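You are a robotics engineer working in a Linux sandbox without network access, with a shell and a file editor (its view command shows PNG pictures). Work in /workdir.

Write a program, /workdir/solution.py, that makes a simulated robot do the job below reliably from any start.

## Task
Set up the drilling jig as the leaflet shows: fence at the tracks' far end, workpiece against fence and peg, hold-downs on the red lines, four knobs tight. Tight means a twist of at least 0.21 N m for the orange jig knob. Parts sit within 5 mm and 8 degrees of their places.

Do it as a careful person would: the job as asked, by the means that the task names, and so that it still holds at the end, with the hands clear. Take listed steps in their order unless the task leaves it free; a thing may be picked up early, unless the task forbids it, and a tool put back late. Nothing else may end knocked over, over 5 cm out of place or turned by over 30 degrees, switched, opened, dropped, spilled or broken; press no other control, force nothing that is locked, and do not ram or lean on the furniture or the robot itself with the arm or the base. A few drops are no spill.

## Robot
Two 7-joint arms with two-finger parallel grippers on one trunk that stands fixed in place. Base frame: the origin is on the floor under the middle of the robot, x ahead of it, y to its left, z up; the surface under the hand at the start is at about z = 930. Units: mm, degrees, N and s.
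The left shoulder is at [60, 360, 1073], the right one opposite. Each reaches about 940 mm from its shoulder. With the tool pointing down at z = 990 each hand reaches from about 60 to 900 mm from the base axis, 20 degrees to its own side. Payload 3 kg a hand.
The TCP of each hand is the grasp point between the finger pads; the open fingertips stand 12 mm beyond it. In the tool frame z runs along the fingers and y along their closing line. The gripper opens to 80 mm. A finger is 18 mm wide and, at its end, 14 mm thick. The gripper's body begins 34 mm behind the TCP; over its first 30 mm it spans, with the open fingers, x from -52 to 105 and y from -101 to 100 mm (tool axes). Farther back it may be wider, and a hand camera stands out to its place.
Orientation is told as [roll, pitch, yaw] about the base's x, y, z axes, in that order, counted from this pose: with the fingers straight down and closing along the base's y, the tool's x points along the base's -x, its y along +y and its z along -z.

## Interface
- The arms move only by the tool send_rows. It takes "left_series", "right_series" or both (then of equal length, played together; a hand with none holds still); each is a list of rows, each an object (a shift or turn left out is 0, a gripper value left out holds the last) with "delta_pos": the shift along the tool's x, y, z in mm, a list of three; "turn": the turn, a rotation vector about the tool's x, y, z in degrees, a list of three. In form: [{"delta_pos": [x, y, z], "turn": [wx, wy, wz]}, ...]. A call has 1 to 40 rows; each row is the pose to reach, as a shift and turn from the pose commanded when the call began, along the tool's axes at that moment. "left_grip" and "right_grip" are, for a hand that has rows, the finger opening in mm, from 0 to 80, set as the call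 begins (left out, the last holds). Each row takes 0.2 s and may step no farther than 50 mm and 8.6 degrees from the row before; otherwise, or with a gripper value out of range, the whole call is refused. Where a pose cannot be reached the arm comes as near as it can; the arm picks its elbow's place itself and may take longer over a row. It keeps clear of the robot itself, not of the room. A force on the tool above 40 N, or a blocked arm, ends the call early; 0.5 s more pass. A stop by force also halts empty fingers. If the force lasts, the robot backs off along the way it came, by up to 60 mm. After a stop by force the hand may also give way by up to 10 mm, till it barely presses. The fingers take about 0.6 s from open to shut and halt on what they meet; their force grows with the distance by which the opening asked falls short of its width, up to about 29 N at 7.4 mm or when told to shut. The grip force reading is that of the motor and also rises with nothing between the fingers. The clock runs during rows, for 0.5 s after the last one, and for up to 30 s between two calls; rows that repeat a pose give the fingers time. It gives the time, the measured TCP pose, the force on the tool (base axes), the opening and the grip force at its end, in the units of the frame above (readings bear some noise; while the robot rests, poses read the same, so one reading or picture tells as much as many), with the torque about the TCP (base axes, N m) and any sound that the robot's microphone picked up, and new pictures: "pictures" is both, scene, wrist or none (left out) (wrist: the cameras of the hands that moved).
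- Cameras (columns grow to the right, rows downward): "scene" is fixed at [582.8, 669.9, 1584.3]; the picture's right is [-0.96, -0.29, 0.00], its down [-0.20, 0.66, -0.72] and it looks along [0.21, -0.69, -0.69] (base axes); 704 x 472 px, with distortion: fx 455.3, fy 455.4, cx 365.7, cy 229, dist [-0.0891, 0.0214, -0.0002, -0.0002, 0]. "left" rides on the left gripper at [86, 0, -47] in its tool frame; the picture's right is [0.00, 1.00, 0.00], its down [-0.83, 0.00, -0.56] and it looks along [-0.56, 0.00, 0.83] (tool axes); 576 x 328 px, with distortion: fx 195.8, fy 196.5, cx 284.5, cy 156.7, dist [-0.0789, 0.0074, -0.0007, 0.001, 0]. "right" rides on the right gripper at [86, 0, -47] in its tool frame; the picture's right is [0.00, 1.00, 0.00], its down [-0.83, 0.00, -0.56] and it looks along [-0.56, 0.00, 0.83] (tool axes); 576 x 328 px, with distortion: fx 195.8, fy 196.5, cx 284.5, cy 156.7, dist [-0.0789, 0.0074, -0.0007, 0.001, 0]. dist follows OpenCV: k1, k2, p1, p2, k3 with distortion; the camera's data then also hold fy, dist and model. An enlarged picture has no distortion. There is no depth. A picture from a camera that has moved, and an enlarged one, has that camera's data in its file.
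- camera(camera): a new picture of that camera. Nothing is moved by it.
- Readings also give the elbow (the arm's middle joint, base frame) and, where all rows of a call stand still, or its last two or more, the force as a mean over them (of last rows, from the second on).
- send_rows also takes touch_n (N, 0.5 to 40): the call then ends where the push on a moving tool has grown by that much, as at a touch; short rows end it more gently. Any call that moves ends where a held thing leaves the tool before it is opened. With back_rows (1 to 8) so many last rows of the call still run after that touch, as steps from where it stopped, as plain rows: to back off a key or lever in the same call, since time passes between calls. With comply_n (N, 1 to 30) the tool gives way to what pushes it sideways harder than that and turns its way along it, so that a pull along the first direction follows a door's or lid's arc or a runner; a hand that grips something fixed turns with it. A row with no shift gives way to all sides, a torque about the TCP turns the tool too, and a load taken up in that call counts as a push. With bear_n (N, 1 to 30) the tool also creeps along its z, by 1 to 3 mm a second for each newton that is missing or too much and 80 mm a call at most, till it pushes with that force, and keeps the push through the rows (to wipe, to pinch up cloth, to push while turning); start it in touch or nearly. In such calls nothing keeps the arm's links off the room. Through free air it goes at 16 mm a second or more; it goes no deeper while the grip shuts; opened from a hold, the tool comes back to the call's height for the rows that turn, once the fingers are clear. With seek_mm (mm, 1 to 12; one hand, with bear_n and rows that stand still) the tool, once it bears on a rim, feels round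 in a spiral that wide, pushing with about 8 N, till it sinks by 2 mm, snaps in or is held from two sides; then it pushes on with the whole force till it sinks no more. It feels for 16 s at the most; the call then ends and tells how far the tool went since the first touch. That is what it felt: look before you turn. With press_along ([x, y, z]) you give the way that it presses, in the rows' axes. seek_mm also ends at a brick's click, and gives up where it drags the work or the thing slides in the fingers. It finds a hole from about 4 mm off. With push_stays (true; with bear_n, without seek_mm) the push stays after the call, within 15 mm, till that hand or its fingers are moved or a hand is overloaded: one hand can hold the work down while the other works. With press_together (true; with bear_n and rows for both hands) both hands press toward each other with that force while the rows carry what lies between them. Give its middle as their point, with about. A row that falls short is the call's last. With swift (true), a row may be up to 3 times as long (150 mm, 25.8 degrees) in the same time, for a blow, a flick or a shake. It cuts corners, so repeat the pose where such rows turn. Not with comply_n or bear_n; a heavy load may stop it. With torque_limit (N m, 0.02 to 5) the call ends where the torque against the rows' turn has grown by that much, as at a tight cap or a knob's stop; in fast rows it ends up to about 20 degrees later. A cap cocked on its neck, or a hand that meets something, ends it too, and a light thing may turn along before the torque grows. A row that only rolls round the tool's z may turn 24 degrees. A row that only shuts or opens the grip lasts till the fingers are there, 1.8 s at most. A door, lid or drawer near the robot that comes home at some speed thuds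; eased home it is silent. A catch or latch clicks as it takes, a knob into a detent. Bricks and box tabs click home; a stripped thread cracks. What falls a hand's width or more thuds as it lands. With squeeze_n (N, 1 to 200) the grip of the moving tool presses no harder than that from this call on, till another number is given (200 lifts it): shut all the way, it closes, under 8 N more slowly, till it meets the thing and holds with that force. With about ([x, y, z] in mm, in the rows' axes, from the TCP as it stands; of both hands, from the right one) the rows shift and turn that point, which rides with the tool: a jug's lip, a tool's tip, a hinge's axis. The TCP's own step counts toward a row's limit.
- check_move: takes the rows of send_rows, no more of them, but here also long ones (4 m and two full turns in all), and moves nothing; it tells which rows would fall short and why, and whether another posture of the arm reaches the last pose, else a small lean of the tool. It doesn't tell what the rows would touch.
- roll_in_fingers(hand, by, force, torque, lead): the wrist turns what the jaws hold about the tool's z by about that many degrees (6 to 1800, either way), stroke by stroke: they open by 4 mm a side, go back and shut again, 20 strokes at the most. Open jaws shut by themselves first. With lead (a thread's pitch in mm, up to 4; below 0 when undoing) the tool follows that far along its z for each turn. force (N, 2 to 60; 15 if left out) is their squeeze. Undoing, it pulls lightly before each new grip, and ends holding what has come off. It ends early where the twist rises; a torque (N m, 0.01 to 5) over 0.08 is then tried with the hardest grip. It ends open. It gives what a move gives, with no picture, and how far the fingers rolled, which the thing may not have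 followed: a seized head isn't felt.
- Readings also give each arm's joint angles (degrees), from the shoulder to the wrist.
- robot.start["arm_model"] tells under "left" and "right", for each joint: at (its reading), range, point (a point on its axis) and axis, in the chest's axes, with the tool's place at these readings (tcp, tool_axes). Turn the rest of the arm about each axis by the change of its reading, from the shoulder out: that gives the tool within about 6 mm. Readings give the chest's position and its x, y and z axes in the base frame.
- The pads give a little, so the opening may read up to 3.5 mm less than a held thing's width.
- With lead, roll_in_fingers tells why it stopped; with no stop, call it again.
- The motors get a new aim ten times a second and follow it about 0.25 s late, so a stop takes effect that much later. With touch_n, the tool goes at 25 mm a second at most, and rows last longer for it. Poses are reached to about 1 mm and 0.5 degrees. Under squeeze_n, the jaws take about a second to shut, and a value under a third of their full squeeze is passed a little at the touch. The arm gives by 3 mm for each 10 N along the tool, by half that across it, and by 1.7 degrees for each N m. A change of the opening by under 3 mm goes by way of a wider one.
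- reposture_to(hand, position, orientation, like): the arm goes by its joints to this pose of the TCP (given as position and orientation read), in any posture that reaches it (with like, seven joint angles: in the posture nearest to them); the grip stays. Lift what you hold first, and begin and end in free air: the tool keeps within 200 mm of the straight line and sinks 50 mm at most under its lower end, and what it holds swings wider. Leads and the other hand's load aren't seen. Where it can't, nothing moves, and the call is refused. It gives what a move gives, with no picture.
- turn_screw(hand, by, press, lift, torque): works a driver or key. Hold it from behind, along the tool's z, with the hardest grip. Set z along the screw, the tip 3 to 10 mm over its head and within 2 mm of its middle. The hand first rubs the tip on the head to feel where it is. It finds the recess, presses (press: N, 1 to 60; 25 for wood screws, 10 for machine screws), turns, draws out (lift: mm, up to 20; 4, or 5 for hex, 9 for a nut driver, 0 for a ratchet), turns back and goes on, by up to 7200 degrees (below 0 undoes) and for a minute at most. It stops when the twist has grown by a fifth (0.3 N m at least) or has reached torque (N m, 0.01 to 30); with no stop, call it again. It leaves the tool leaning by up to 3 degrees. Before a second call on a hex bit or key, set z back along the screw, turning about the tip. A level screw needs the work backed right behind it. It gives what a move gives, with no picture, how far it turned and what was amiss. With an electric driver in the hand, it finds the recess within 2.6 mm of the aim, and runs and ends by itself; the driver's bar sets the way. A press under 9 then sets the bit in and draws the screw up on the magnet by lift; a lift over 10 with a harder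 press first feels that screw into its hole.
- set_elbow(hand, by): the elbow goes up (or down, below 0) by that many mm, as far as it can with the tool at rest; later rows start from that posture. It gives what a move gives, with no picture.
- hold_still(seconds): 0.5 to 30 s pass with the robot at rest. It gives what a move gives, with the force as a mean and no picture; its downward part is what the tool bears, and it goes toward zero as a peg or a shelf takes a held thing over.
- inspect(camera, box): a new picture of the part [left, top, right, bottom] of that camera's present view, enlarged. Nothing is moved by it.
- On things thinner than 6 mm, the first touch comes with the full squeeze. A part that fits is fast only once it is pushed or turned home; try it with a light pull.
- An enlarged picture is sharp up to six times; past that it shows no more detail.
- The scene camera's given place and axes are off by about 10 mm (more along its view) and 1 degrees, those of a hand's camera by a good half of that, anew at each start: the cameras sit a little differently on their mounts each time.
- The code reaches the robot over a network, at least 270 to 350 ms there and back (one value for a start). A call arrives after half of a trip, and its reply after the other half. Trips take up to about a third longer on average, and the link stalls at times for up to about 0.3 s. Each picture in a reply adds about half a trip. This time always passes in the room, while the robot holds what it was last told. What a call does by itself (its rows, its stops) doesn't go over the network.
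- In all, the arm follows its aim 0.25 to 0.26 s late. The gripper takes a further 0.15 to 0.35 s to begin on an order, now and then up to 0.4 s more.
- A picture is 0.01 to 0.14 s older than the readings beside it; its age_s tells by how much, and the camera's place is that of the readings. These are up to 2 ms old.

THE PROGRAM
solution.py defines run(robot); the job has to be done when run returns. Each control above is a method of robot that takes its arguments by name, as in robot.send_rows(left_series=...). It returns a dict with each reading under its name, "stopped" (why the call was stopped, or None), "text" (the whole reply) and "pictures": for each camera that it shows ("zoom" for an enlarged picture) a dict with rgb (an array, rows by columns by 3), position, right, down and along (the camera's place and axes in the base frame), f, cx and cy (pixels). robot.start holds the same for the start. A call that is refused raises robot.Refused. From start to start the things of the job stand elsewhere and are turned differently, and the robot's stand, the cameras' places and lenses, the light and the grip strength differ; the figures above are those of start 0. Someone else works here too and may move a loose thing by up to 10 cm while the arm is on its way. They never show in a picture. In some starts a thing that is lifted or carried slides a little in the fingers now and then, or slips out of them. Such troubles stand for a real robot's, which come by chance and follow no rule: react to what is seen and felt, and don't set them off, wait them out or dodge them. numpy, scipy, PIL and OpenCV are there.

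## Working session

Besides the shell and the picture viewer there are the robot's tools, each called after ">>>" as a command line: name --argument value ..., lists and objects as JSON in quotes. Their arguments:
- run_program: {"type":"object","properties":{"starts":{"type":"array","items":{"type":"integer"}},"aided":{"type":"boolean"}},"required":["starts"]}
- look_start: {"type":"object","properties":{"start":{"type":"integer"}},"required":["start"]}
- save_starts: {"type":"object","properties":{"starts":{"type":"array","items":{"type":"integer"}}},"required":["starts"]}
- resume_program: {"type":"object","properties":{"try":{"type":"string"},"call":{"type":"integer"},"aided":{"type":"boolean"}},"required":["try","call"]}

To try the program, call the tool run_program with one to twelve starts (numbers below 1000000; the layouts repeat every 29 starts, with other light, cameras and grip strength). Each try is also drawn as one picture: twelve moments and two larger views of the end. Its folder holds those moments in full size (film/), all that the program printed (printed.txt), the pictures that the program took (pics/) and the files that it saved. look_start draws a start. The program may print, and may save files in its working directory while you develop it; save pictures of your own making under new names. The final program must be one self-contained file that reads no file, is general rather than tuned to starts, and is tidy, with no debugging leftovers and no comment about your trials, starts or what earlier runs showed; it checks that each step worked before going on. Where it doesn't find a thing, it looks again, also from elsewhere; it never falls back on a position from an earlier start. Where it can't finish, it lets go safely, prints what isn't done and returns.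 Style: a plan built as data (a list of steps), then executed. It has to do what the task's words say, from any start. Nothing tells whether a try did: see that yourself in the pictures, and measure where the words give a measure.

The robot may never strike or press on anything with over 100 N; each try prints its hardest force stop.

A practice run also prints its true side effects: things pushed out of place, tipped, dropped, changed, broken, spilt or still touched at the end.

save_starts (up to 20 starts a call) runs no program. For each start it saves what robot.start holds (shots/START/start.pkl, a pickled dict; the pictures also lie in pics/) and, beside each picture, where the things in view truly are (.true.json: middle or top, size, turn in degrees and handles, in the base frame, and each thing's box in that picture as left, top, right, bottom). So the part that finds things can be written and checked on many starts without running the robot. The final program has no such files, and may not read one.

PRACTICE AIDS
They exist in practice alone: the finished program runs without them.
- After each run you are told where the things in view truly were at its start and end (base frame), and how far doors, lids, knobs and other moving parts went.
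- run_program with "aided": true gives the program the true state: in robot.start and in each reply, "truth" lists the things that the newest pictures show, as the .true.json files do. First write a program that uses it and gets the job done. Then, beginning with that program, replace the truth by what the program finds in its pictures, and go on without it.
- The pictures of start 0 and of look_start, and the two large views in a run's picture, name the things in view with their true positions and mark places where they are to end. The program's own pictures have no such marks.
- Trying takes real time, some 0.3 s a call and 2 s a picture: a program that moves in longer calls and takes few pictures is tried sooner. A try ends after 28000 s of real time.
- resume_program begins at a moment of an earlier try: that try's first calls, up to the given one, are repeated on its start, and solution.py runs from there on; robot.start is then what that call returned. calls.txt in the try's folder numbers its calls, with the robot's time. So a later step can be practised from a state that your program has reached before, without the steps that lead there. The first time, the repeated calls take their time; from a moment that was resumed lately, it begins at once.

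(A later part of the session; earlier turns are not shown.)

```bash
cd /workdir; cat src/i_jobs.py src/j_run.py
```

```text
# ---------------------------------------------------------------- the jobs

class Job:
    """How one kind of part goes into the jig: where to, how it is seated, and what finishes it."""
    rise = 0    # how high over its seat the part comes in
    touch = 4   # the push at which lowering stops

    def __init__(self, cell, step):
        self.cell, self.step = cell, step

    @property
    def thing(self):
        return self.cell.fitted[self.step.name]

    @property
    def target(self):
        return self.cell.table @ shift(self.step.place) @ turn(self.step.yaw * Z)

    @property
    def way(self):
        """The direction of the tracks."""
        return self.cell.table[:3, 0]

    @property
    def error(self):
        """How far the part's foot is from its place, in the table's axes."""
        return place_of(inverse(self.cell.table) @ self.thing.pose) - self.step.place

    def do(self):
        if self.step.name not in self.cell.fitted and self.cell.missing(self.step.kind):
            self.look_in_place()
        if self.step.name not in self.cell.fitted:
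            for thing in self.cell.loose(*set(KINDS) - {self.step.kind}):
                if self.cell.on_table(thing):
                    set_aside(self.cell, thing)
            self.aim()
            self.bring_in(*self.choose())
        self.finish()

    def look_in_place(self):
        """A part that can't be found may be in its place already."""
        self.cell.things.append(Thing(self.step.kind, self.target, [], 0))
        self.adopt(self.cell.things[-1])
        with contextlib.suppress(Trouble):
            self.check()

    def aim(self):
        """Measure what the part goes onto."""
        for name in self.step.over:
            self.cell.measure(self.cell.fitted[name])
        if not self.step.over:
            self.cell.refit_table(self.cell.view_of(place_of(self.goals()[0]) * (1, 1, 0) + self.cell.table[2, 3] * Z, 200))

    def choose(self):
        """The loose part to bring in and the first move for it: one that is in the way, else the easiest."""
        def rank(thing):
            direct = moves(self.cell, thing, self.seats, 0)
            return not self.cell.on_table(thing, 85), direct[0].cost if direct else np.inf

        for _ in range(4):
            for thing in sorted(self.cell.loose(self.step.kind), key=rank):
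                for move in moves(self.cell, thing, self.seats, 3)[:1]:
                    return thing, move
            if not any(self.free(thing) for thing in self.cell.loose(self.step.kind)):
                break
        raise Trouble(f'there is no {self.step.kind} that can be taken')

    def free(self, thing):
        """Make room round a thing, or else at its goal; False if there is nothing to be done."""
        cell, place = self.cell, place_of(self.goals()[0])
        if not can_be_taken(cell, thing, cell.ground(thing)):
            if not cell.relocate(thing) or can_be_taken(cell, thing, cell.ground(thing)) or make_room(cell, thing):
                return True
            place = thing.middle
        spans = {other: np.linalg.norm(other.middle - place) for other in cell.loose(*KINDS) if other is not thing}
        return any(set_aside(cell, other) for other in sorted(spans, key=spans.get) if spans[other] < 140)

    def bring_in(self, thing, move):
        """Take a part and seat it in the jig, with new grips on the way where needed."""
        cell = self.cell
        for _ in range(6):
            move = take(cell, thing, self.seats, 3, move)
            if not comes_up(move.hand):
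                release(cell, move.hand)
                if (abs(difference(self.cell.table @ shift(self.step.place), thing.pose)[:2]) > (30, 6)).any():
                    raise Trouble(f'the {thing.kind} does not come up')
                return self.adopt(thing)
            if move.final:
                return self.put_in(thing, move)
            set_down(cell, move.hand, move.goal)
            move = next(iter(moves(cell, thing, self.seats, 3)), move)
        raise Trouble(f'the {thing.kind} does not come to lie as needed')

    def put_in(self, thing, move):
        """Seat the load and let go. If it slips out right there, it may have fallen into place."""
        hand = move.hand
        try:
            self.seat(hand, move.goal)
        except Trouble:
            if hand.gap > 3 or np.linalg.norm(place_of(hand.at @ hand.held) - place_of(move.goal)) > self.rise + 30:
                raise
        release(self.cell, hand)
        self.adopt(thing)

    def adopt(self, thing):
        """Count a thing as in the jig, where it stands upright and at its place's height."""
        x, y, z = place_of(thing.pose)
        thing.pose = shift(x, y, self.seat_height(z)) @ turn(heading(thing.pose[:, 0]) * Z)
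        self.cell.fitted[self.step.name] = thing

    def seat_height(self, felt):
        return self.target[2, 3]

    def check(self):
        if not self.cell.measure(self.thing):
            self.cell.forget(self.thing)
            raise Trouble('it is not where it was put')

    def over_bolts(self):
        """The target, moved to where its bolts really stand."""
        tips = np.array([place_of(self.cell.fitted[name].pose) for name in self.step.over])
        yaw = (heading(tips[-1] - tips[0]) - heading(self.target[:, 1]) + 90) % 180 - 90 if len(tips) > 1 else 0
        return shift((tips.mean(0) - place_of(self.target)) * (1, 1, 0)) @ self.target @ turn(yaw * Z)

    def goals(self):
        return [self.over_bolts() @ turn(yaw * Z) for yaw in (0, 180)]

    def efforts(self, ground, poses):
        grips = handling(self.step.kind)
        return np.where(grips.final, grips.efforts(self.cell.hands.values(), ground, poses, self.rise), np.inf)

    def seats(self, ground):
        return self.goals(), self.efforts(ground, self.goals())

    def seat(self, hand, goal):
        """Slip the part over its bolts, and take them along the tracks if they stand off their places."""
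        slip_over(self.cell, hand, goal, self.rise, self.touch)
        ahead = (place_of(self.target) - place_of(hand.at @ hand.held)) @ self.way
        if self.step.over and abs(ahead) > 1.5:
            hand.slide(shift(ahead * self.way) @ hand.aim, .5, touch_n=4)

    def finish(self):
        self.check()
        askew = (heading(self.thing.pose[:, 0]) - heading(self.target[:, 0]) + 90) % 180 - 90
        if np.linalg.norm(self.error[:2]) > 3.5 or (abs(askew) > 5 and self.step.over):
            self.cell.fitted.pop(self.step.name)
            raise Trouble('it sits off its place')


class PegJob(Job):
    rise, touch = PEG_DEPTH + 3, 6

    def goals(self):
        ends = np.eye(4), turn(180 * X, about=KINDS['peg'].shape.middle)
        return [self.target @ turn(yaw * Z) @ end for yaw in range(0, 360, 30) for end in ends]


class BoltJob(Job):
    """The head is fed into the track's open end, let go, and pushed along."""
    rise = 10
    OUTSIDE, INSIDE = TRACK_ENTRY - BOLT_HEAD - 5, -90

    def goals(self):
        entry = self.cell.table @ shift(self.OUTSIDE, self.step.place[1], TRACK_FLOOR + 2.5)
        return [entry @ turn(yaw * Z) for yaw in (0, 180)]

    def seats(self, ground):
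        goals = self.goals()
        inside = [shift((self.INSIDE - self.OUTSIDE) * self.way - 2.5 * Z) @ goal for goal in goals]
        blocked = ground.above(apply(goals[0], KINDS['bolt'].shape.corners), 2).min() < 1
        return goals, np.maximum(self.efforts(ground, goals), self.efforts(ground, inside)) + (np.inf if blocked else 0)

    def seat(self, hand, goal):
        for nudge in (0, 0, 1.2, -1.2, 2.4, -2.4):
            line_up(self.cell, hand, shift(nudge * np.cross(Z, self.way)) @ goal)
            outside = hand.aim
            hand.slide(shift((self.INSIDE - self.OUTSIDE) * self.way) @ outside, 1.5, touch_n=6)
            if (place_of(hand.at) - place_of(outside)) @ self.way > 2 * BOLT_HEAD + 3:
                lower(hand, 2.5, 2)
                return
            hand.slide(outside, 3)
        raise Trouble('the bolt does not enter the track')

    def check(self):
        """Measure the bolt; if it isn't where it should be, look along the whole track."""
        if self.cell.measure(self.thing):
            return
        for x in range(-90, int(self.step.place[0]) + 30, 60):
            self.thing.pose = self.cell.table @ shift(x, *self.step.place[1:])
            if self.cell.measure(self.thing, 33):
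                return
        self.cell.forget(self.thing)
        raise Trouble('it is not in the track')

    def finish(self):
        for allowed in (1.5, 1.5, 2.2, 2.6, 3):
            self.check()
            ahead = -self.error[0]
            if abs(ahead) < allowed:
                return
            way = np.sign(ahead) * self.way
            point = place_of(self.thing.pose) - 3.9 * way - TRACK_FLOOR * Z
            push(self.cell, self.thing, point, way, abs(ahead), self.step.place[0] == FAR_END, (0, 180))
        raise Trouble('the bolt does not slide to its place')


class FenceJob(Job):
    rise, touch = BOLT_LENGTH + TRACK_FLOOR + 4, 2.5


class WorkJob(Job):
    """Set down with room for the fingers, then pushed against the fence and the peg."""
    rise = 4
    HALF = np.array([28, 65])

    def goals(self):
        return [self.target @ shift(-34, -3, 0) @ turn(yaw * Z) for yaw in (0, 180)]

    def finish(self):
        way, aside = self.target[:3, :2].T
        felt = set()    # the stops that it was felt to meet, where a wider gap in the picture is let pass
        for _ in range(7):
            self.check()
            corners = apply(inverse(self.target) @ self.thing.pose, self.thing.shape.corners)
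            fence = apply(inverse(self.target), place_of(self.cell.fitted[self.step.against].pose)[None])[0, 0] - 25
            (x, y, _), low = corners.mean(0), corners.min(0)
            to_peg = -self.HALF[1] - low[1]
            if to_peg < -2.5 + ('peg' not in felt):
                felt.clear()
                self.push((x, y + self.HALF[1]), -aside, 3 - to_peg, False)
            elif fence - 2 * self.HALF[0] - low[0] > (3 if 'fence' in felt else 1):
                felt |= {'fence'} if self.push((x - self.HALF[0], y), way, fence - self.HALF[0] - x) else set()
            elif to_peg > (2 if 'peg' in felt else .6):
                felt = {'peg'} if self.push((x + 6, low[1]), aside, to_peg) else set()
            else:
                return
        raise Trouble('the workpiece does not lie against fence and peg')

    def push(self, point, way, travel, to_stop=True):
        return push(self.cell, self.thing, apply(self.target, np.array([(*point, 0)]))[0], way, travel, to_stop)


class HoldDownJob(Job):
    rise = BOLT_LENGTH + TRACK_FLOOR - 20 + 4

    def goals(self):
        return [self.over_bolts()]


class KnobJob(Job):
    """Started on its bolt by the hand that brings it, then turned down stroke by stroke."""
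    rise = 10
    THREAD = BOLT_LENGTH + TRACK_FLOOR - CLAMP_HEIGHT   # how far the bolt stands out
    TIGHT = .45                                         # N m while turning; about half of that stays
    STROKES = {240: 0, 180: 1, 120: 3, 60: 9}           # degrees, and what the slower turning costs
    is_down = False

    def goals(self):
        return [self.over_bolts() @ turn(-yaw * Z) for yaw in range(0, 360, 15)]

    def turning(self, efforts, stroke):
        """The efforts of turning clockwise by stroke degrees from each goal."""
        return np.max([np.roll(efforts, -k, 0) for k in range(stroke // 15 + 1)], 0)

    def seats(self, ground):
        return self.goals(), self.turning(self.efforts(ground, self.goals()), 90)

    def seat_height(self, felt):
        return self.target[2, 3] + np.clip(felt - self.target[2, 3], 0, self.THREAD)

    def seat(self, hand, goal):
        """Set the knob on the bolt's tip, turn it, and pull to feel that the thread has taken."""
        self.is_down = False
        for nudge in NUDGES:
            line_up(self.cell, hand, shift(self.rise * Z) @ goal, nudge)
            lower(hand, 4, 2.5)
            wind(hand, place_of(hand.at @ hand.held), 90, 8, PITCH)
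            low = hand.aim
            if not comes_up(hand, 3.5):
                hand.slide(low, 2)
                return
        raise Trouble('the knob does not take on the thread')

    def best_stroke(self):
        """The hand, its pose on the knob, the stroke's length, and how far into the stroke that pose lies."""
        cell, grips, hands = self.cell, handling('knob'), list(self.cell.hands.values())
        seated = shift((self.target[2, 3] - self.thing.pose[2, 3]) * Z) @ self.thing.pose
        efforts = grips.efforts(hands, cell.ground(self.thing), [seated @ turn(-yaw * Z) for yaw in range(0, 360, 15)], 12, PLAY)
        efforts += np.where(grips.final, grips.costs, np.inf)
        options = list(itertools.product(self.STROKES, range(0, 60, 15)))
        costs = np.array([self.turning(efforts, stroke)[-into // 15] + self.STROKES[stroke] for stroke, into in options])
        costs += [cell.wariness(hand, self.thing.pose @ grips.tools) for hand in hands]
        if not np.isfinite(costs.min()):
            raise Trouble('there is no room to turn the knob')
        option, hand, grip = np.unravel_index(costs.argmin(), costs.shape)
        return hands[hand], self.thing.pose @ grips.tools[grip], *options[option]

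    def finish(self):
        """Turn the knob down; if it has wandered along the track meanwhile, ease it and bring it back; then tighten it."""
        for allowed in (2, 2, 2.5, 3, 4):
            self.check()
            ahead = -self.error[0]
            hand, tool, stroke, into = self.best_stroke()
            self.cell.last_grip = hand, tool
            self.cell.go(hand, hand.within_reach(shift(HOVER * Z) @ tool), Strokes.OPEN)
            strokes = Strokes(hand, self.thing, self.target[2, 3], tool, stroke, into)
            try:
                if self.is_down and abs(ahead) < allowed:
                    return self.tighten(strokes)
                if self.is_down:
                    strokes.turn(-300)
                if abs(ahead) > 1:
                    strokes.draw(ahead * self.way)
                self.turn_down(strokes)
            finally:
                hand.set_fingers(Strokes.OPEN)
        raise Trouble('the knob does not stay in its place')

    def turn_down(self, strokes):
        """Turn till the knob resists, which it must do at its seat and not before."""
        self.is_down = False
        if not strokes.turn(2700, torque_limit=.15):
            self.cell.forget(self.thing)
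            raise Trouble('the knob is not on its thread')
        if self.error[2] > 3:
            raise Trouble('the knob is stiff before it is down')
        self.thing.pose = shift(-self.error[2] * Z) @ self.thing.pose
        self.is_down = True

    def tighten(self, strokes):
        """Turn on in small steps till the twist is high enough, or so high that the knob's lobes spread the fingers."""
        hand, twists, gaps = strokes.hand, [], []
        for _ in range(20):
            strokes.turn(6, 3)
            twists.append(hand.moment[2])
            gaps.append(hand.gap)
            if len(twists) > 2 and np.mean(twists[-3:]) > self.TIGHT * (.6 if hand.gap > min(gaps) + .7 else 1):
                return
        self.is_down = False
        raise Trouble('the knob does not get tight')


class ClearJob(Job):
    """What lies behind the table is fetched before the fence and its knobs would shut it in."""

    def do(self):
        cell = self.cell
        row = [step.job(cell, step) for step in PLAN if step.place[0] == FAR_END]
        built = [(KINDS[job.step.kind].shape, job.target) for job in row]
        for thing in cell.loose('bolt', 'knob', 'hold'):
            if not can_be_taken(cell, thing, Ground(cell.base, [(TABLE, cell.table), *built])):
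                set_aside(cell, thing)


class TableJob(Job):
    """Where the fence's place is out of reach, the table is drawn nearer by its peg, and put back later."""
    GIVE = 7    # how far the arm and the peg give before the table slides

    def is_needed(self):
        if any(self.step.place):
            fence = FenceJob(self.cell, next(step for step in PLAN if step.kind == 'fence'))
            self.cell.table_drawn |= not np.isfinite(fence.seats(self.cell.ground())[1]).any()
        return self.cell.table_drawn

    def do(self):
        cell, peg = self.cell, self.cell.fitted[self.step.against]
        wanted = apply(cell.board[1], np.array([(*PEG_HOLE, 0)]) + self.step.place)[0]
        for _ in range(4 * self.is_needed()):
            cell.measure(peg)
            peg.pose = shift(place_of(peg.pose)) @ turn(heading(self.way) * Z)
            offset = (wanted - place_of(peg.pose)) * (1, 1, 0)
            if np.linalg.norm(offset) < self.GIVE:
                return
            goal = shift(offset) @ peg.pose
            strains = np.array([[hand.strain(goal @ handling('peg').tools) for hand in cell.hands.values()]])
            move = first_possible(cell, moves(cell, peg, lambda ground: ([goal], strains), 0))
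            hand = move.hand
            pick(cell, peg, move)
            hand.load = None
            try:
                hand.slide(shift(offset + self.GIVE * unit(offset)) @ hand.aim, 3, touch_n=34)
            finally:
                hand.set_fingers(move.width + PLAY)
                cell.move_table(shift((place_of(hand.at) - place_of(hand.source)) * (1, 1, 0)) @ cell.table)
            cell.find_table()


# ---------------------------------------------------------------- the plan

@dataclass
class Step:
    name: str
    job: type
    kind: str
    place: tuple        # the part's foot in the table's frame
    yaw: float = 0
    over: tuple = ()    # the bolts that it goes over
    against: str = ''


PLAN = [
    Step('parts behind the table', ClearJob, 'table', (0, 0, 0)),
    Step('stop peg', PegJob, 'peg', (*PEG_HOLE, -PEG_DEPTH)),
    Step('left fence bolt', BoltJob, 'bolt', (FAR_END, TRACK_Y, TRACK_FLOOR)),
    Step('right fence bolt', BoltJob, 'bolt', (FAR_END, -TRACK_Y, TRACK_FLOOR)),
    Step('table within reach', TableJob, 'table', (-50, 0, 0), against='stop peg'),
    Step('parts still behind the table', ClearJob, 'table', (0, 0, 0)),
    Step('fence', FenceJob, 'fence', (FAR_END, 0, 0), over=('left fence bolt', 'right fence bolt')),
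    Step('right fence knob', KnobJob, 'knob', (FAR_END, -TRACK_Y, CLAMP_HEIGHT), over=('right fence bolt',)),
    Step('left fence knob', KnobJob, 'knob', (FAR_END, TRACK_Y, CLAMP_HEIGHT), over=('left fence bolt',)),
    Step('table back in its place', TableJob, 'table', (0, 0, 0), against='stop peg'),
    Step('left clamp bolt', BoltJob, 'bolt', (RED_LINE, TRACK_Y, TRACK_FLOOR)),
    Step('right clamp bolt', BoltJob, 'bolt', (RED_LINE, -TRACK_Y, TRACK_FLOOR)),
    Step('workpiece', WorkJob, 'work', (32.5, .3, 0), against='fence'),
    Step('left hold-down', HoldDownJob, 'hold', (RED_LINE, TRACK_Y, 0), -90, over=('left clamp bolt',)),
    Step('right hold-down', HoldDownJob, 'hold', (RED_LINE, -TRACK_Y, 0), 90, over=('right clamp bolt',)),
    Step('right clamp knob', KnobJob, 'knob', (RED_LINE, -TRACK_Y, CLAMP_HEIGHT), over=('right clamp bolt',)),
    Step('left clamp knob', KnobJob, 'knob', (RED_LINE, TRACK_Y, CLAMP_HEIGHT), over=('left clamp bolt',))]
ATTEMPTS = 10


def empty_hands(cell):
    for hand in cell.hands.values():
        if hand.load and hand.gap > 3:
            try:
                put_back(cell, hand)
            except Trouble as trouble:
                print(f'putting back: {trouble}')
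        if hand.load:
            hand.load.pose = shift((place_of(hand.source) + place_of(hand.at)) / 2)
            cell.forget(hand.load)
            hand.load = None


def park(cell):
    for hand in cell.hands.values():
        hand.travel(cell.ground(), hand.rest)


def recover(cell, thorough):
    """Empty the hands and look for what has gone missing; if that didn't help, start the arms and the table afresh."""
    empty_hands(cell)
    if thorough:
        park(cell)
        for hand in cell.hands.values():
            hand.swing(cell.ground(), hand.rest)
        cell.find_table()
    cell.survey([kind for kind in KINDS if cell.missing(kind)], cell.last_lost)


def persist(cell, name, action):
    """Do something till it works."""
    cell.failed_grips.clear()
    for attempt in range(ATTEMPTS):
        cell.last_grip = None
        try:
            if attempt and cell.calibrated:
                recover(cell, attempt % 2 == 0)
            return action()
        except (Trouble, cell.refusal) as trouble:
            print(f'{name}: {trouble}')
            if cell.last_grip:
                cell.failed_grips.append(cell.last_grip)
    raise Trouble(f'{name} failed {ATTEMPTS} times')


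def run(robot):
    cell, undone = Cell(robot), list(PLAN)
    try:
        persist(cell, 'calibration', cell.calibrate_cameras)
        persist(cell, 'survey', cell.survey)
        while undone:
            persist(cell, undone[0].name, undone[0].job(cell, undone[0]).do)
            undone.pop(0)
    except Trouble as trouble:
        print(f'giving up: {trouble}')
    for tidy in (empty_hands, park):
        try:
            tidy(cell)
        except (Trouble, robot.Refused) as trouble:
            print(f'at the end: {trouble}')
    print('not done: ' + ', '.join(step.name for step in undone) if undone else 'the jig is set up')
```

```bash
cd /workdir; cat src/f_cell.py src/g_plan.py
```

```text
# ---------------------------------------------------------------- knowing where things are

# Hand places in the table's frame for the left hand, mirrored for the right: x, y, z, twist, lean.
CALIBRATION_STATIONS = [((-110, -70, 112, 0, 0, 0), [(30, -100, 0), (-80, -100, 0), (-80, 100, 0)]),
                        ((-90, 130, 112, 0, 0, 0), [(30, 100, 0), (-80, 100, 0)]),
                        ((-30, 150, 110, -95, 0, 0), [(50, 90, 0), (-80, 100, 0)]),
                        ((40, 10, 122, -185, 22, 0), [(50, 90, 0), (50, -100, 0)])]
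SURVEY_STATIONS = [[(-1, (40, 30, 140, -180, 25, 0)), (-1, (60, 290, 150, -180, 25, 0)), (-1, (-130, 290, 150, -180, 25, 0)),
                    (1, (-190, 30, 150, -180, 25, 0)), (1, (-130, 290, 150, -180, 25, 0)), (1, (60, 290, 150, -180, 25, 0))],
                   [(side, (x, y, 125, -165, 25, 0)) for side in (1, -1)
                    for x, y in ((90, 90), (90, 220), (60, 400), (-60, 450), (-60, 240), (-190, 430), (-200, 170), (-70, 60))]]


@dataclass(eq=False)
class Thing:
    kind: str
    pose: np.ndarray
    views: list     # pictures that show it where it lies
    score: float

    @property
    def shape(self):
        return KINDS[self.kind].shape

    @property
    def middle(self):
        return apply(self.pose, self.shape.middle[None])[0]


class Cell:
    """The two hands and what is known of the table and the parts."""

    def __init__(self, robot):
        self.hands = {1: Hand(robot, 'left', 1), -1: Hand(robot, 'right', -1)}
        self.table = self.sighted = shift(730, 0, 930 - BENCH)      # as last measured, and as last seen whole
        self.refusal, self.calibrated, self.table_drawn = robot.Refused, False, False
        self.base = self.board = self.last_lost = self.last_grip = None
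        self.failed_grips = []
        self.things, self.fitted = [], {}       # fitted: the thing in the jig for each step's name
        self.anchor_board()

    def anchor_board(self):
        self.board = (board_shape(), self.table)
        self.base = Ground(self.table[2, 3] + BENCH, [self.board, *bounds(self.table)]).grown(0)

    def loose(self, *kinds):
        return [thing for thing in self.things if thing.kind in kinds and thing not in self.fitted.values()]

    def missing(self, kind):
        return KINDS[kind].count - sum(thing.kind == kind for thing in self.things)

    def on_table(self, thing, apron=0):
        """Whether a thing lies on the table, or up to apron mm in front of it."""
        x, y, _ = apply(inverse(self.table), thing.middle[None])[0]
        return -120 - apron < x < 120 and abs(y) < 150 + apron / 5

    def forget(self, thing):
        self.last_lost = thing.middle
        self.things = [other for other in self.things if other is not thing]
        self.fitted = {name: other for name, other in self.fitted.items() if other is not thing}

    def parts(self, without=None):
        """Shapes and poses of the things that are not in a hand."""
        away = [without, *(hand.load for hand in self.hands.values())]
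        return [(thing.shape, thing.pose) for thing in self.things if thing not in away]

    def pieces(self, without=None, near=None):
        """The table and the parts, or only those near a point."""
        parts = self.parts(without)
        if near is not None:
            parts = [(shape, pose) for shape, pose in parts
                     if np.linalg.norm(apply(pose, shape.edges[::9, 0]) - near, axis=1).min() < 130]
        return [(TABLE, self.table), *parts]

    def ground(self, without=None):
        return Ground(self.base, self.pieces(without))

    def wariness(self, hand, tools):
        """What tool poses cost for being like grips that went wrong in this step, or by the same hand."""
        costs = np.zeros(tools.shape[:-2])
        for tool in (tool for failed, tool in self.failed_grips if failed is hand):
            apart = np.linalg.norm(apply(tools, FINGERS[::12]) - apply(tool, FINGERS[::12]), axis=-1).mean(-1)
            costs += 3 + 8 * np.exp(-(apart / 12) ** 2)
        return costs

    def park(self, hand):
        if not hand.parked:
            hand.travel(self.ground(), hand.rest)

    def go(self, hand, goal, gap=None):
        """Bring a hand to a pose, the other one out of the way first."""
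        self.park(self.hands[-hand.side])
        hand.travel(self.ground(), goal, gap)

    def visit(self, side, station):
        hand = self.hands[side]
        self.go(hand, hand.within_reach(self.table @ tool_pose(np.multiply(station, (1, side, 1, side, 1, side)))), WIDE_OPEN)
        return hand

    # ---- the table

    def move_table(self, pose):
        """Note a new pose of the table, and of what is on it."""
        for thing in self.fitted.values():
            thing.pose, thing.views = pose @ inverse(self.table) @ thing.pose, []
        self.table = pose

    def fit_table(self, view, pose):
        """The table's pose near a given one, and its score. Few edges cross the tracks, so it is tried at several places along them."""
        fits = [fit([view], TABLE, pose @ shift(along * X), (2, 2, .01, .01, .01, .5), (6, 4, 3, 2, 1.2, 1, 1), self.parts())
                for along in span(10, 5)]
        return max(fits, key=lambda result: result[1] - .002 * distance(result[0], pose)[0])

    def find_table(self):
        """Search for the table: the first time from where the hands are, later from over its near edge."""
        poses = [self.table @ turn(yaw * Z) for yaw in span(24, 4)]
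        stations = [None] * (not self.calibrated) + [(-160, 40, 145, -175, 25, 0), (-190, 40, 155, 0, 0, 0)]
        for station, side in itertools.product(stations, self.hands):
            view = (self.visit(side, station) if station else self.hands[side]).look()
            spread = (30, 30, .01, .01, .01, 5) if self.calibrated else (30, 30, 20, 1, 1, 5)
            fits = [fit([view], TABLE, pose, spread, (12, 8, 6, 4, 3, 2))
                    for _, pose in search(view, TABLE, poses, grid(span(160, 6), span(200, 6), [0]), 6)[:2]]
            if self.calibrated:
                fits = [self.fit_table(view, pose) for pose in (self.table, *(pose for pose, _ in fits))]
            pose, score = max(fits, key=lambda result: result[1], default=(None, 0))
            if score > FOUND:
                self.sighted = shift(*pose[:2, 3], self.table[2, 3]) @ turn(heading(pose[:, 0]) * Z)
                return self.move_table(self.sighted)
        raise Trouble('the table is not in sight')

    def calibrate_cameras(self):
        """Find the table, feel how high it is, and look at it from several sides with each hand."""
        self.find_table()
        self.anchor_board()
        self.table[2, 3] = self.feel_table(self.hands[1])
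        for side, hand in self.hands.items():
            wide, close, hues = [], [], []
            for station, marks in CALIBRATION_STATIONS:
                wide.append(self.visit(side, station).look())
                pixels = wide[-1].project(apply(self.table, grid(span(80, 20), span(60, 20), [0])))[0]
                hues.append(sample(wide[-1].colour, pixels[wide[-1].shows(pixels)])[:, 1:])
                close += [hand.look(point, 110) for point in apply(self.table, np.array(marks) * (1, side, 1))]
            hand.cast = np.median(np.concatenate(hues), 0)
            self.table, scores = calibrate(wide + close, calibrate_roughly(wide, self.table))
            if np.median(scores) < FOUND:
                raise Trouble(f"the {hand.name} camera's pictures of the table do not agree")
        self.anchor_board()
        self.sighted, self.calibrated = self.table, True

    def feel_table(self, hand):
        over = self.table @ tool_pose((-50, 0, 22, 0, 0, 0))
        self.go(hand, over, 0)
        if not hand.slide(shift(-25 * Z) @ over, 1, touch_n=3):
            raise Trouble('the table is not where it was seen')
        return hand.at[2, 3] - 12.3

    def refit_table(self, view):
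        """The table stands free, so it is measured again before it is relied on.

        Edges of parts can pass for those that cross the tracks, so a shift that way needs a look at its near edge.
        """
        pose, score = self.fit_table(view, self.table)
        if score > FOUND / 2 and abs(difference(self.sighted, pose)[0]) < 2:
            self.move_table(pose)
        else:
            self.find_table()

    # ---- the parts

    def survey(self, kinds=KINDS, near=None):
        """Look round the bench for parts, first near a point; where some are still missing, again from closer."""
        for thorough, stations in enumerate(SURVEY_STATIONS):
            if near is not None:
                x, y, _ = apply(inverse(self.table), near[None])[0]
                stations = sorted(stations, key=lambda s: np.hypot(s[1][0] + 40 - x, s[0] * s[1][1] - y))
            for side, station in stations:
                if not any(self.missing(kind) for kind in kinds) and (thorough or near is not None or not kinds):
                    return
                self.scan(self.visit(side, station), kinds)

    def scan(self, hand, kinds):
        """Enlarge each patch of a part's colour that isn't known yet, and try the part's outline on it."""
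        wide, eye = hand.look(), place_of(hand.at @ hand.mount)
        for kind in (kind for kind in KINDS if kind in kinds):
            size, ground = KINDS[kind].size, self.ground()
            places = blobs(wide, kind, [(MARKINGS, self.table), (wide.gripper, wide.tool), *self.parts()], ground)
            places = [place for place in places if unit(eye - place)[2] > .64 and on_bench(apply(inverse(self.table), place[None])[0])]
            for place in places[:self.missing(kind) + 2]:
                if any(shape.depth(apply(inverse(pose), place[None]))[0] > -3 for shape, pose in self.parts()):
                    continue
                view = hand.look(place, size + 40)
                pose, score = locate(kind, [view], place, 10 + size / 5, ground, self.pieces(near=place))
                if score > FOUND:
                    self.enter(Thing(kind, pose, [view], score * view.outline(KINDS[kind].shape, pose).share))

    def enter(self, new):
        """Add a thing; of two in one place, and of too many, the worst seen one goes."""
        self.things.append(new)
        rivals = [thing for thing in self.loose(*KINDS)
                  if np.linalg.norm(thing.middle - new.middle) < 10 + (thing.kind == new.kind) * KINDS[new.kind].size / 8]
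        if len(rivals) > 1 or self.missing(new.kind) < 0:
            self.forget(min(rivals if len(rivals) > 1 else self.loose(new.kind), key=lambda thing: thing.score))

    def vantage(self, hand, ground, point, range_, near):
        """The cost and the tool pose of a good look at a point, with little turning from the pose near."""
        tools = []
        for twist, lean in grid(span(180, 30), (0, 15, 30)):
            tool = turn((hand.settings(near)[3] + twist) * Z) @ DOWN @ turn(lean * Y)
            tools.append(hand.within_reach(shift(point - place_of(tool @ hand.mount @ shift(range_ * Z))) @ tool))
        lifts = np.maximum(12 - hand.headroom(ground, np.array(tools), WIDE_OPEN), 0)
        tools = np.array([shift(lift * Z) @ tool for lift, tool in zip(lifts, tools)])
        cameras = tools @ hand.mount
        sights = place_of(cameras) - point
        slant, aside = (np.degrees(np.arccos(np.clip(dot(unit(sights), axis), -1, 1))) for axis in (Z, -cameras[:, :3, 2]))
        blocked = (ground.above(point + sights[:, None] * np.linspace(.1, .6, 26)[:, None], 2) < 0).any(1)
        turns = np.array([abs(hand.settings(tool)[3] - hand.settings(near)[3]) for tool in tools])
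        costs = hand.strain(shift(-Z) @ tools) + turns / 40 + 15 * blocked + np.linalg.norm(sights, axis=1) / 15
        costs += (slant / 28) ** 3 + np.maximum(12 - slant, 0) / 4 + (aside / 20) ** 2 + 1000 * (tools[:, 2, 3] > CEILING)
        return costs.min(), tools[costs.argmin()]

    def view_of(self, point, size, thing=None, hand=None, near=None):
        """Go and take an enlarged picture of a point, with the named hand if it can."""
        ground, options = self.ground(thing), []
        for each in self.hands.values():
            cost, tool = self.vantage(each, ground, point, max(140, size * .55), each.aim if near is None else near)
            options.append((cost + 4 * each.parked - 20 * (each is hand), tool, each))
        _, tool, hand = min(options, key=lambda option: option[0])
        self.go(hand, hand.within_reach(tool), WIDE_OPEN)
        return hand.look(point, size)

    def relocate(self, thing, hand=None, near=None):
        """Measure a loose thing from nearby, and again if it has moved; if it is gone, forget it and look round."""
        kind, size = thing.kind, KINDS[thing.kind].size
        for _ in range(3):
            before = thing.middle
            view = self.view_of(before, size + 30, thing, hand, near)
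            place = (before, 8 + size / 10, self.ground(thing), self.pieces(thing, before))
            pose, score = locate(kind, [view], *place)
            if score < FOUND:
                self.forget(thing)
                self.scan(view.hand, [kind])
                return False
            if thing.views:
                joint, agreed = locate(kind, [view, thing.views[0]], *place)
                pose = joint if agreed > .8 * score else pose
            if kind == 'fence':
                pose = self.find_ends(view, pose, place[3])
            thing.pose, thing.views, thing.score = pose, [view], score
            if np.linalg.norm(thing.middle - before) < 8:
                break
            thing.views = []
        return True

    def find_ends(self, view, pose, others):
        """The fence's long edges don't tell where it lies along them; its ends and holes do."""
        shape = KINDS['fence'].shape
        _, pose = search(view, shape, [pose], np.outer(span(120, 3), pose[:3, 1]), 3, others)[0]
        ends = [view.hand.look(point, 100) for point in apply(pose, grid([0], (-105, 105), [25]))]
        return fit(ends, shape, pose, RESTING, (4, 3, 2, 1.2, .8, .7), others)[0]

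    def confirm(self, thing, hand):
        """A last look from just above a thing, before the fingers go down."""
        view, others = hand.look(thing.middle, KINDS[thing.kind].size + 15), self.pieces(thing, thing.middle)
        (pose, _), (_, score) = (fit(views, thing.shape, thing.pose, RESTING / (3, 3, 1, 1, 1, 3), (4, 3, 2, 1.2, .8, .7), others)
                                 for views in ([view, *thing.views], [view]))
        if score < .7 * FOUND:
            raise Trouble(f'the {thing.kind} has been moved')
        thing.pose = pose @ turn(-difference(thing.pose, pose)[5] * (thing.kind == 'peg') * Z)

    def measure(self, thing, reach=12):
        """Measure a thing in the jig, and the table with it, from a second side if need be; False if it isn't there."""
        top = apply(thing.pose, thing.shape.corners)[:, 2].max()
        point, near = np.r_[thing.middle[:2], max(top - 10, thing.middle[2])], None
        for _ in range(2):
            view = self.view_of(point, KINDS[thing.kind].size + reach, thing, near=near)
            self.refit_table(view.hand.look(point, 220))
            others = self.pieces(thing, point)
            poses = [turn(yaw * Z, place_of(thing.pose)) @ thing.pose for yaw in span(30, 10)]
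            starts = search(view, thing.shape, poses, grid(span(reach, 1.5), span(6, 1.5), [0]), 1.5, others)
            fits = [fit([view], thing.shape, pose, RESTING / (2, 2, 1, 1, 1, 2), (3, 2, 1.2, .8, .7, .7), others)
                    for pose in (thing.pose, *(pose for _, pose in starts[:2]))]
            pose, score = max(fits, key=lambda result: result[1])
            thing.score = score * coloured(view, thing.kind, pose)
            if thing.score > FOUND:
                thing.pose, thing.views = pose, [view]
                return True
            near = turn(150 * Z, place_of(view.tool)) @ view.tool
        return False

    def check_load(self, hand):
        """Look at how the thing sits in the fingers. It counts as slid or swung only if that fits clearly better."""
        thing, pose = hand.load, hand.at @ hand.held
        closing, frame = hand.at[:3, 1], hand.at.copy()
        frame[:3, 2] = unit(pose[:3, 2] - closing * (pose[:3, 2] @ closing) + .01 * frame[:3, 2])
        frame[:3, 0] = np.cross(closing, frame[:3, 2])
        view = hand.look(apply(pose, thing.shape.middle[None])[0], KINDS[thing.kind].size + 25)
        spin, reaches = 10 if thing.kind == 'bolt' else .1, (6, 4, 3, 2, 1.2, .8, .7, .7)
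        firm, score = fit([view], thing.shape, pose, (.15, .15, .15, .15, .3, spin), reaches[3:], frame=frame)
        options = [(score, firm if thing.kind == 'bolt' else pose)]
        for swing, play, doubt in [(0, .5, .2)] + [(swing, 3, .23) for swing in (0, 4, -4, 10, -10)]:
            start = turn(swing * closing, place_of(frame)) @ pose
            slid, score = fit([view], thing.shape, start, (4, .3, 4, .3, play, spin), reaches, frame=frame)
            options.append((score - doubt, slid))
        hand.held = inverse(hand.at) @ max(options, key=lambda option: option[0])[1]


# ---------------------------------------------------------------- choosing grips

PLAY, LEAST_PLAY = 12, 7    # how much wider than a part the fingers open
HOVER = 30                  # how high over a grip the hand waits
REGRIP = 12                 # what it costs to set a part down for a new grip
# Where on the pad a part is pinched (tool x, z), and what that costs.
MIDDLE, END, CORNERS = [(0, 3, 0)], [(0, 7, 1.5)], [(5, 8.5, 4), (-5, 8.5, 4)]


def pinches(points, closings, width, spots, cost=0., final=True):
    """Rows of tool pose, width, cost and fitness for the jig, for every pitch about each closing line."""
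    rows = []
    for point, closing in itertools.product(points, closings):
        across = X if closing[2] else np.cross(closing, Z)
        frame = shift(point)
        frame[:3, :3] = np.c_[across, closing, np.cross(across, closing)]
        rows += [(frame @ turn(pitch * Y) @ shift(-x, 0, -z), width, cost + extra, final)
                 for pitch in range(0, 360, 10) for x, z, extra in spots]
    return rows


def spokes(step, first=0):
    return [turn(angle * Z)[:3, 0] for angle in range(first, 360, step)]


class Handling:
    """How a kind of part can be held, and how it can rest between two grips."""

    def __init__(self, kind, rests, rows, steepest=1):
        self.shape, self.rests = KINDS[kind].shape, [turn(np.array(rest, float)) for rest in rests]
        rows = [row for row in rows if row[0][2, 2] <= steepest and self.clears(*row[:2])]
        self.tools, self.widths, self.costs, self.final = map(np.array, zip(*rows))

    def clears(self, tool, width):
        """Whether nothing but the pads would touch the part."""
        return (gripper_shape(width + 2).depth(apply(inverse(tool), self.shape.edges[:, 0])).max() < -.7
                and self.shape.depth(apply(tool, BODY)).max() < -4)

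    def efforts(self, hands, ground, poses, rise=HOVER, play=LEAST_PLAY):
        """The cost of each grip with each hand, for the part at each pose and rise mm over it."""
        tools = np.array(poses)[:, None] @ self.tools
        return np.stack([np.maximum(hand.costs(ground, tools, self.widths + play), hand.strain(shift(rise * Z) @ tools))
                         for hand in hands], 1)

    def stages(self, table, ground):
        """Free places to rest a part on: the table's front, and its very edge, where the hand can lean farther."""
        poses, costs = [], []
        for rest, yaw, (inset, y, cost) in itertools.product(self.rests, range(0, 360, 30), ((35, 0, 0), (4, 40, 3), (4, -40, 3))):
            pose = turn(yaw * Z) @ rest
            low, high = (bound(apply(pose, self.shape.corners), 0) for bound in (np.min, np.max))
            pose = table @ shift(TRACK_ENTRY + inset - low[0], y - (low[1] + high[1]) / 2, -low[2]) @ pose
            if ground.above(apply(pose, self.shape.edges[:, 0]), 6).min() > -1:
                poses.append(pose)
                costs.append(cost)
        return poses, np.array(costs)

    def lay_bys(self, board, ground, near):
        """Poses in which the part rests in the clear beside the table, at the spots nearest to a point."""
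        reach = np.linalg.norm(self.shape.corners - self.shape.middle, axis=1).max()
        spots = apply(board, grid(range(-150, 70, 15), [y for y in range(-480, 481, 15) if abs(y) > 220], [0]))
        spots[:, 2] -= ground.above(spots)
        near_by = grid(span(reach + 20, 5), span(reach + 20, 5), [0])
        heights, ranges = ground.above(spots[:, None] + near_by), np.linalg.norm(near_by, axis=1)
        clear = (heights[:, ranges < reach].max(1) < 1) & (heights[:, ranges < reach + 20].min(1) > -1)
        spots = sorted(spots[clear], key=lambda spot: np.linalg.norm(spot - near))
        poses = [turn(yaw * Z) @ rest @ shift(-self.shape.middle) for rest in self.rests for yaw in range(0, 360, 30)]
        return [shift(spot - apply(pose, self.shape.corners)[:, 2].min() * Z) @ pose for spot in spots[:12:4] for pose in poses]


@functools.cache
def handling(kind):
    if kind == 'peg':
        return Handling(kind, [0 * Z, 90 * Y], pinches([9 * Z, 36 * Z], spokes(30), 16, MIDDLE + END + CORNERS))
    if kind == 'bolt':
        return Handling(kind, [0 * Z, 98 * X, 101 * Y],
                        pinches([36 * Z], spokes(30), 7.8, MIDDLE) + pinches([29 * Z], spokes(30), 7.8, MIDDLE + END, .5)
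                        + pinches([23 * Z], spokes(30), 7.8, END + CORNERS, 1), steepest=.2)
    if kind == 'knob':
        return Handling(kind, [0 * Z, 180 * X, 90 * Y],
                        pinches([15.5 * Z], spokes(60), 30.8, MIDDLE + END)
                        + pinches([12.5 * Z], spokes(60), 30.8, END + CORNERS, 1, False)
                        + pinches([12.5 * Z], spokes(60, 30), 34.7, MIDDLE + END + CORNERS, 2, False))
    if kind == 'hold':
        return Handling(kind, [16 * Y, -90 * Y, 90 * X, -90 * X],
                        [row for x in (-24, -10, 4, 18, 32) for row in pinches([(x, 0, 25.8)], (Y, -Y), 24, MIDDLE + END, abs(x) / 20)]
                        + pinches(grid((-24, 4, 32), [0], [28]), (Y, -Y), 24, END, 4)
                        + pinches(grid((0, 14, 28), [0], [25.8]), (Z, -Z), 11.9, MIDDLE + END + CORNERS, 1, False))
    width, height, reach = dict(fence=(50, 22, 60), work=(56, 13, 40))[kind]
    return Handling(kind, [0 * Z], [row for y in span(reach, 10) for row in
                                    pinches([(0, y, height)], (X, -X), width, MIDDLE + END, (y / 25) ** 2)], steepest=-.7)


@dataclass
class Move:
    """One hand takes a thing with one grip and brings it to a goal, in the jig or on the way there."""
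    cost: float
    hand: Hand
    grip: np.ndarray
    width: float
    start: np.ndarray
    goal: np.ndarray
    final: bool


def squared_up(thing):
    """The pose that a thing takes as the fingers close: a hold-down that leans sideways rights itself."""
    roll = (np.degrees(np.arctan2(*thing.pose[2, 1:3])) + 45) % 90 - 45
    if thing.kind != 'hold' or abs(roll) < 8 or abs(thing.pose[2, 0]) > .7:
        return thing.pose
    return thing.pose @ turn(-roll * X, about=(0, 0, 25.8))


def can_be_taken(cell, thing, ground, pose=None):
    pose = squared_up(thing) if pose is None else pose
    return np.isfinite(handling(thing.kind).efforts(cell.hands.values(), ground, [pose])).any()


def moves(cell, thing, seats, regrips):
    """First moves toward one of the seats, the cheapest whole way first.

    seats gives, for the ground, the poses that would do and their efforts.
    """
    grips, hands, ground = handling(thing.kind), list(cell.hands.values()), cell.ground(thing)
    start = squared_up(thing)
    taking = grips.efforts(hands, ground, [start])[0] + grips.costs + [cell.wariness(hand, start @ grips.tools) for hand in hands]
    goals, ahead = seats(ground)
    count = len(goals)
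    stages, extra = grips.stages(cell.table, ground) if regrips and (taking + ahead).min() > REGRIP + 2 else ([], [])
    if stages:
        resting = grips.efforts(hands, ground, stages)
        for _ in range(regrips):
            onward = (resting + grips.costs + ahead.min(0)).min((1, 2)) + REGRIP + extra
            ahead = np.r_[ahead[:count], resting + onward[:, None, None]]
    totals, options = taking + ahead.min(0), []
    for hand, grip in zip(*np.unravel_index(np.argsort(totals, axis=None)[:30], totals.shape)):
        goal = ahead[:, hand, grip].argmin()
        options.append(Move(totals[hand, grip], hands[hand], grips.tools[grip], grips.widths[grip], start,
                            [*goals, *stages][goal], goal < count))
    return [move for move in options if np.isfinite(move.cost)]


def first_possible(cell, options):
    """The first of the moves that the robot itself finds plain going, else the cheapest."""
    if not options:
        raise Trouble('no hand gets at it')
    for move in options[:12]:
        cell.park(cell.hands[-move.hand.side])
        if move.hand.can_visit(move.start @ move.grip, move.goal @ move.grip):
            return move
    return options[0]
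```

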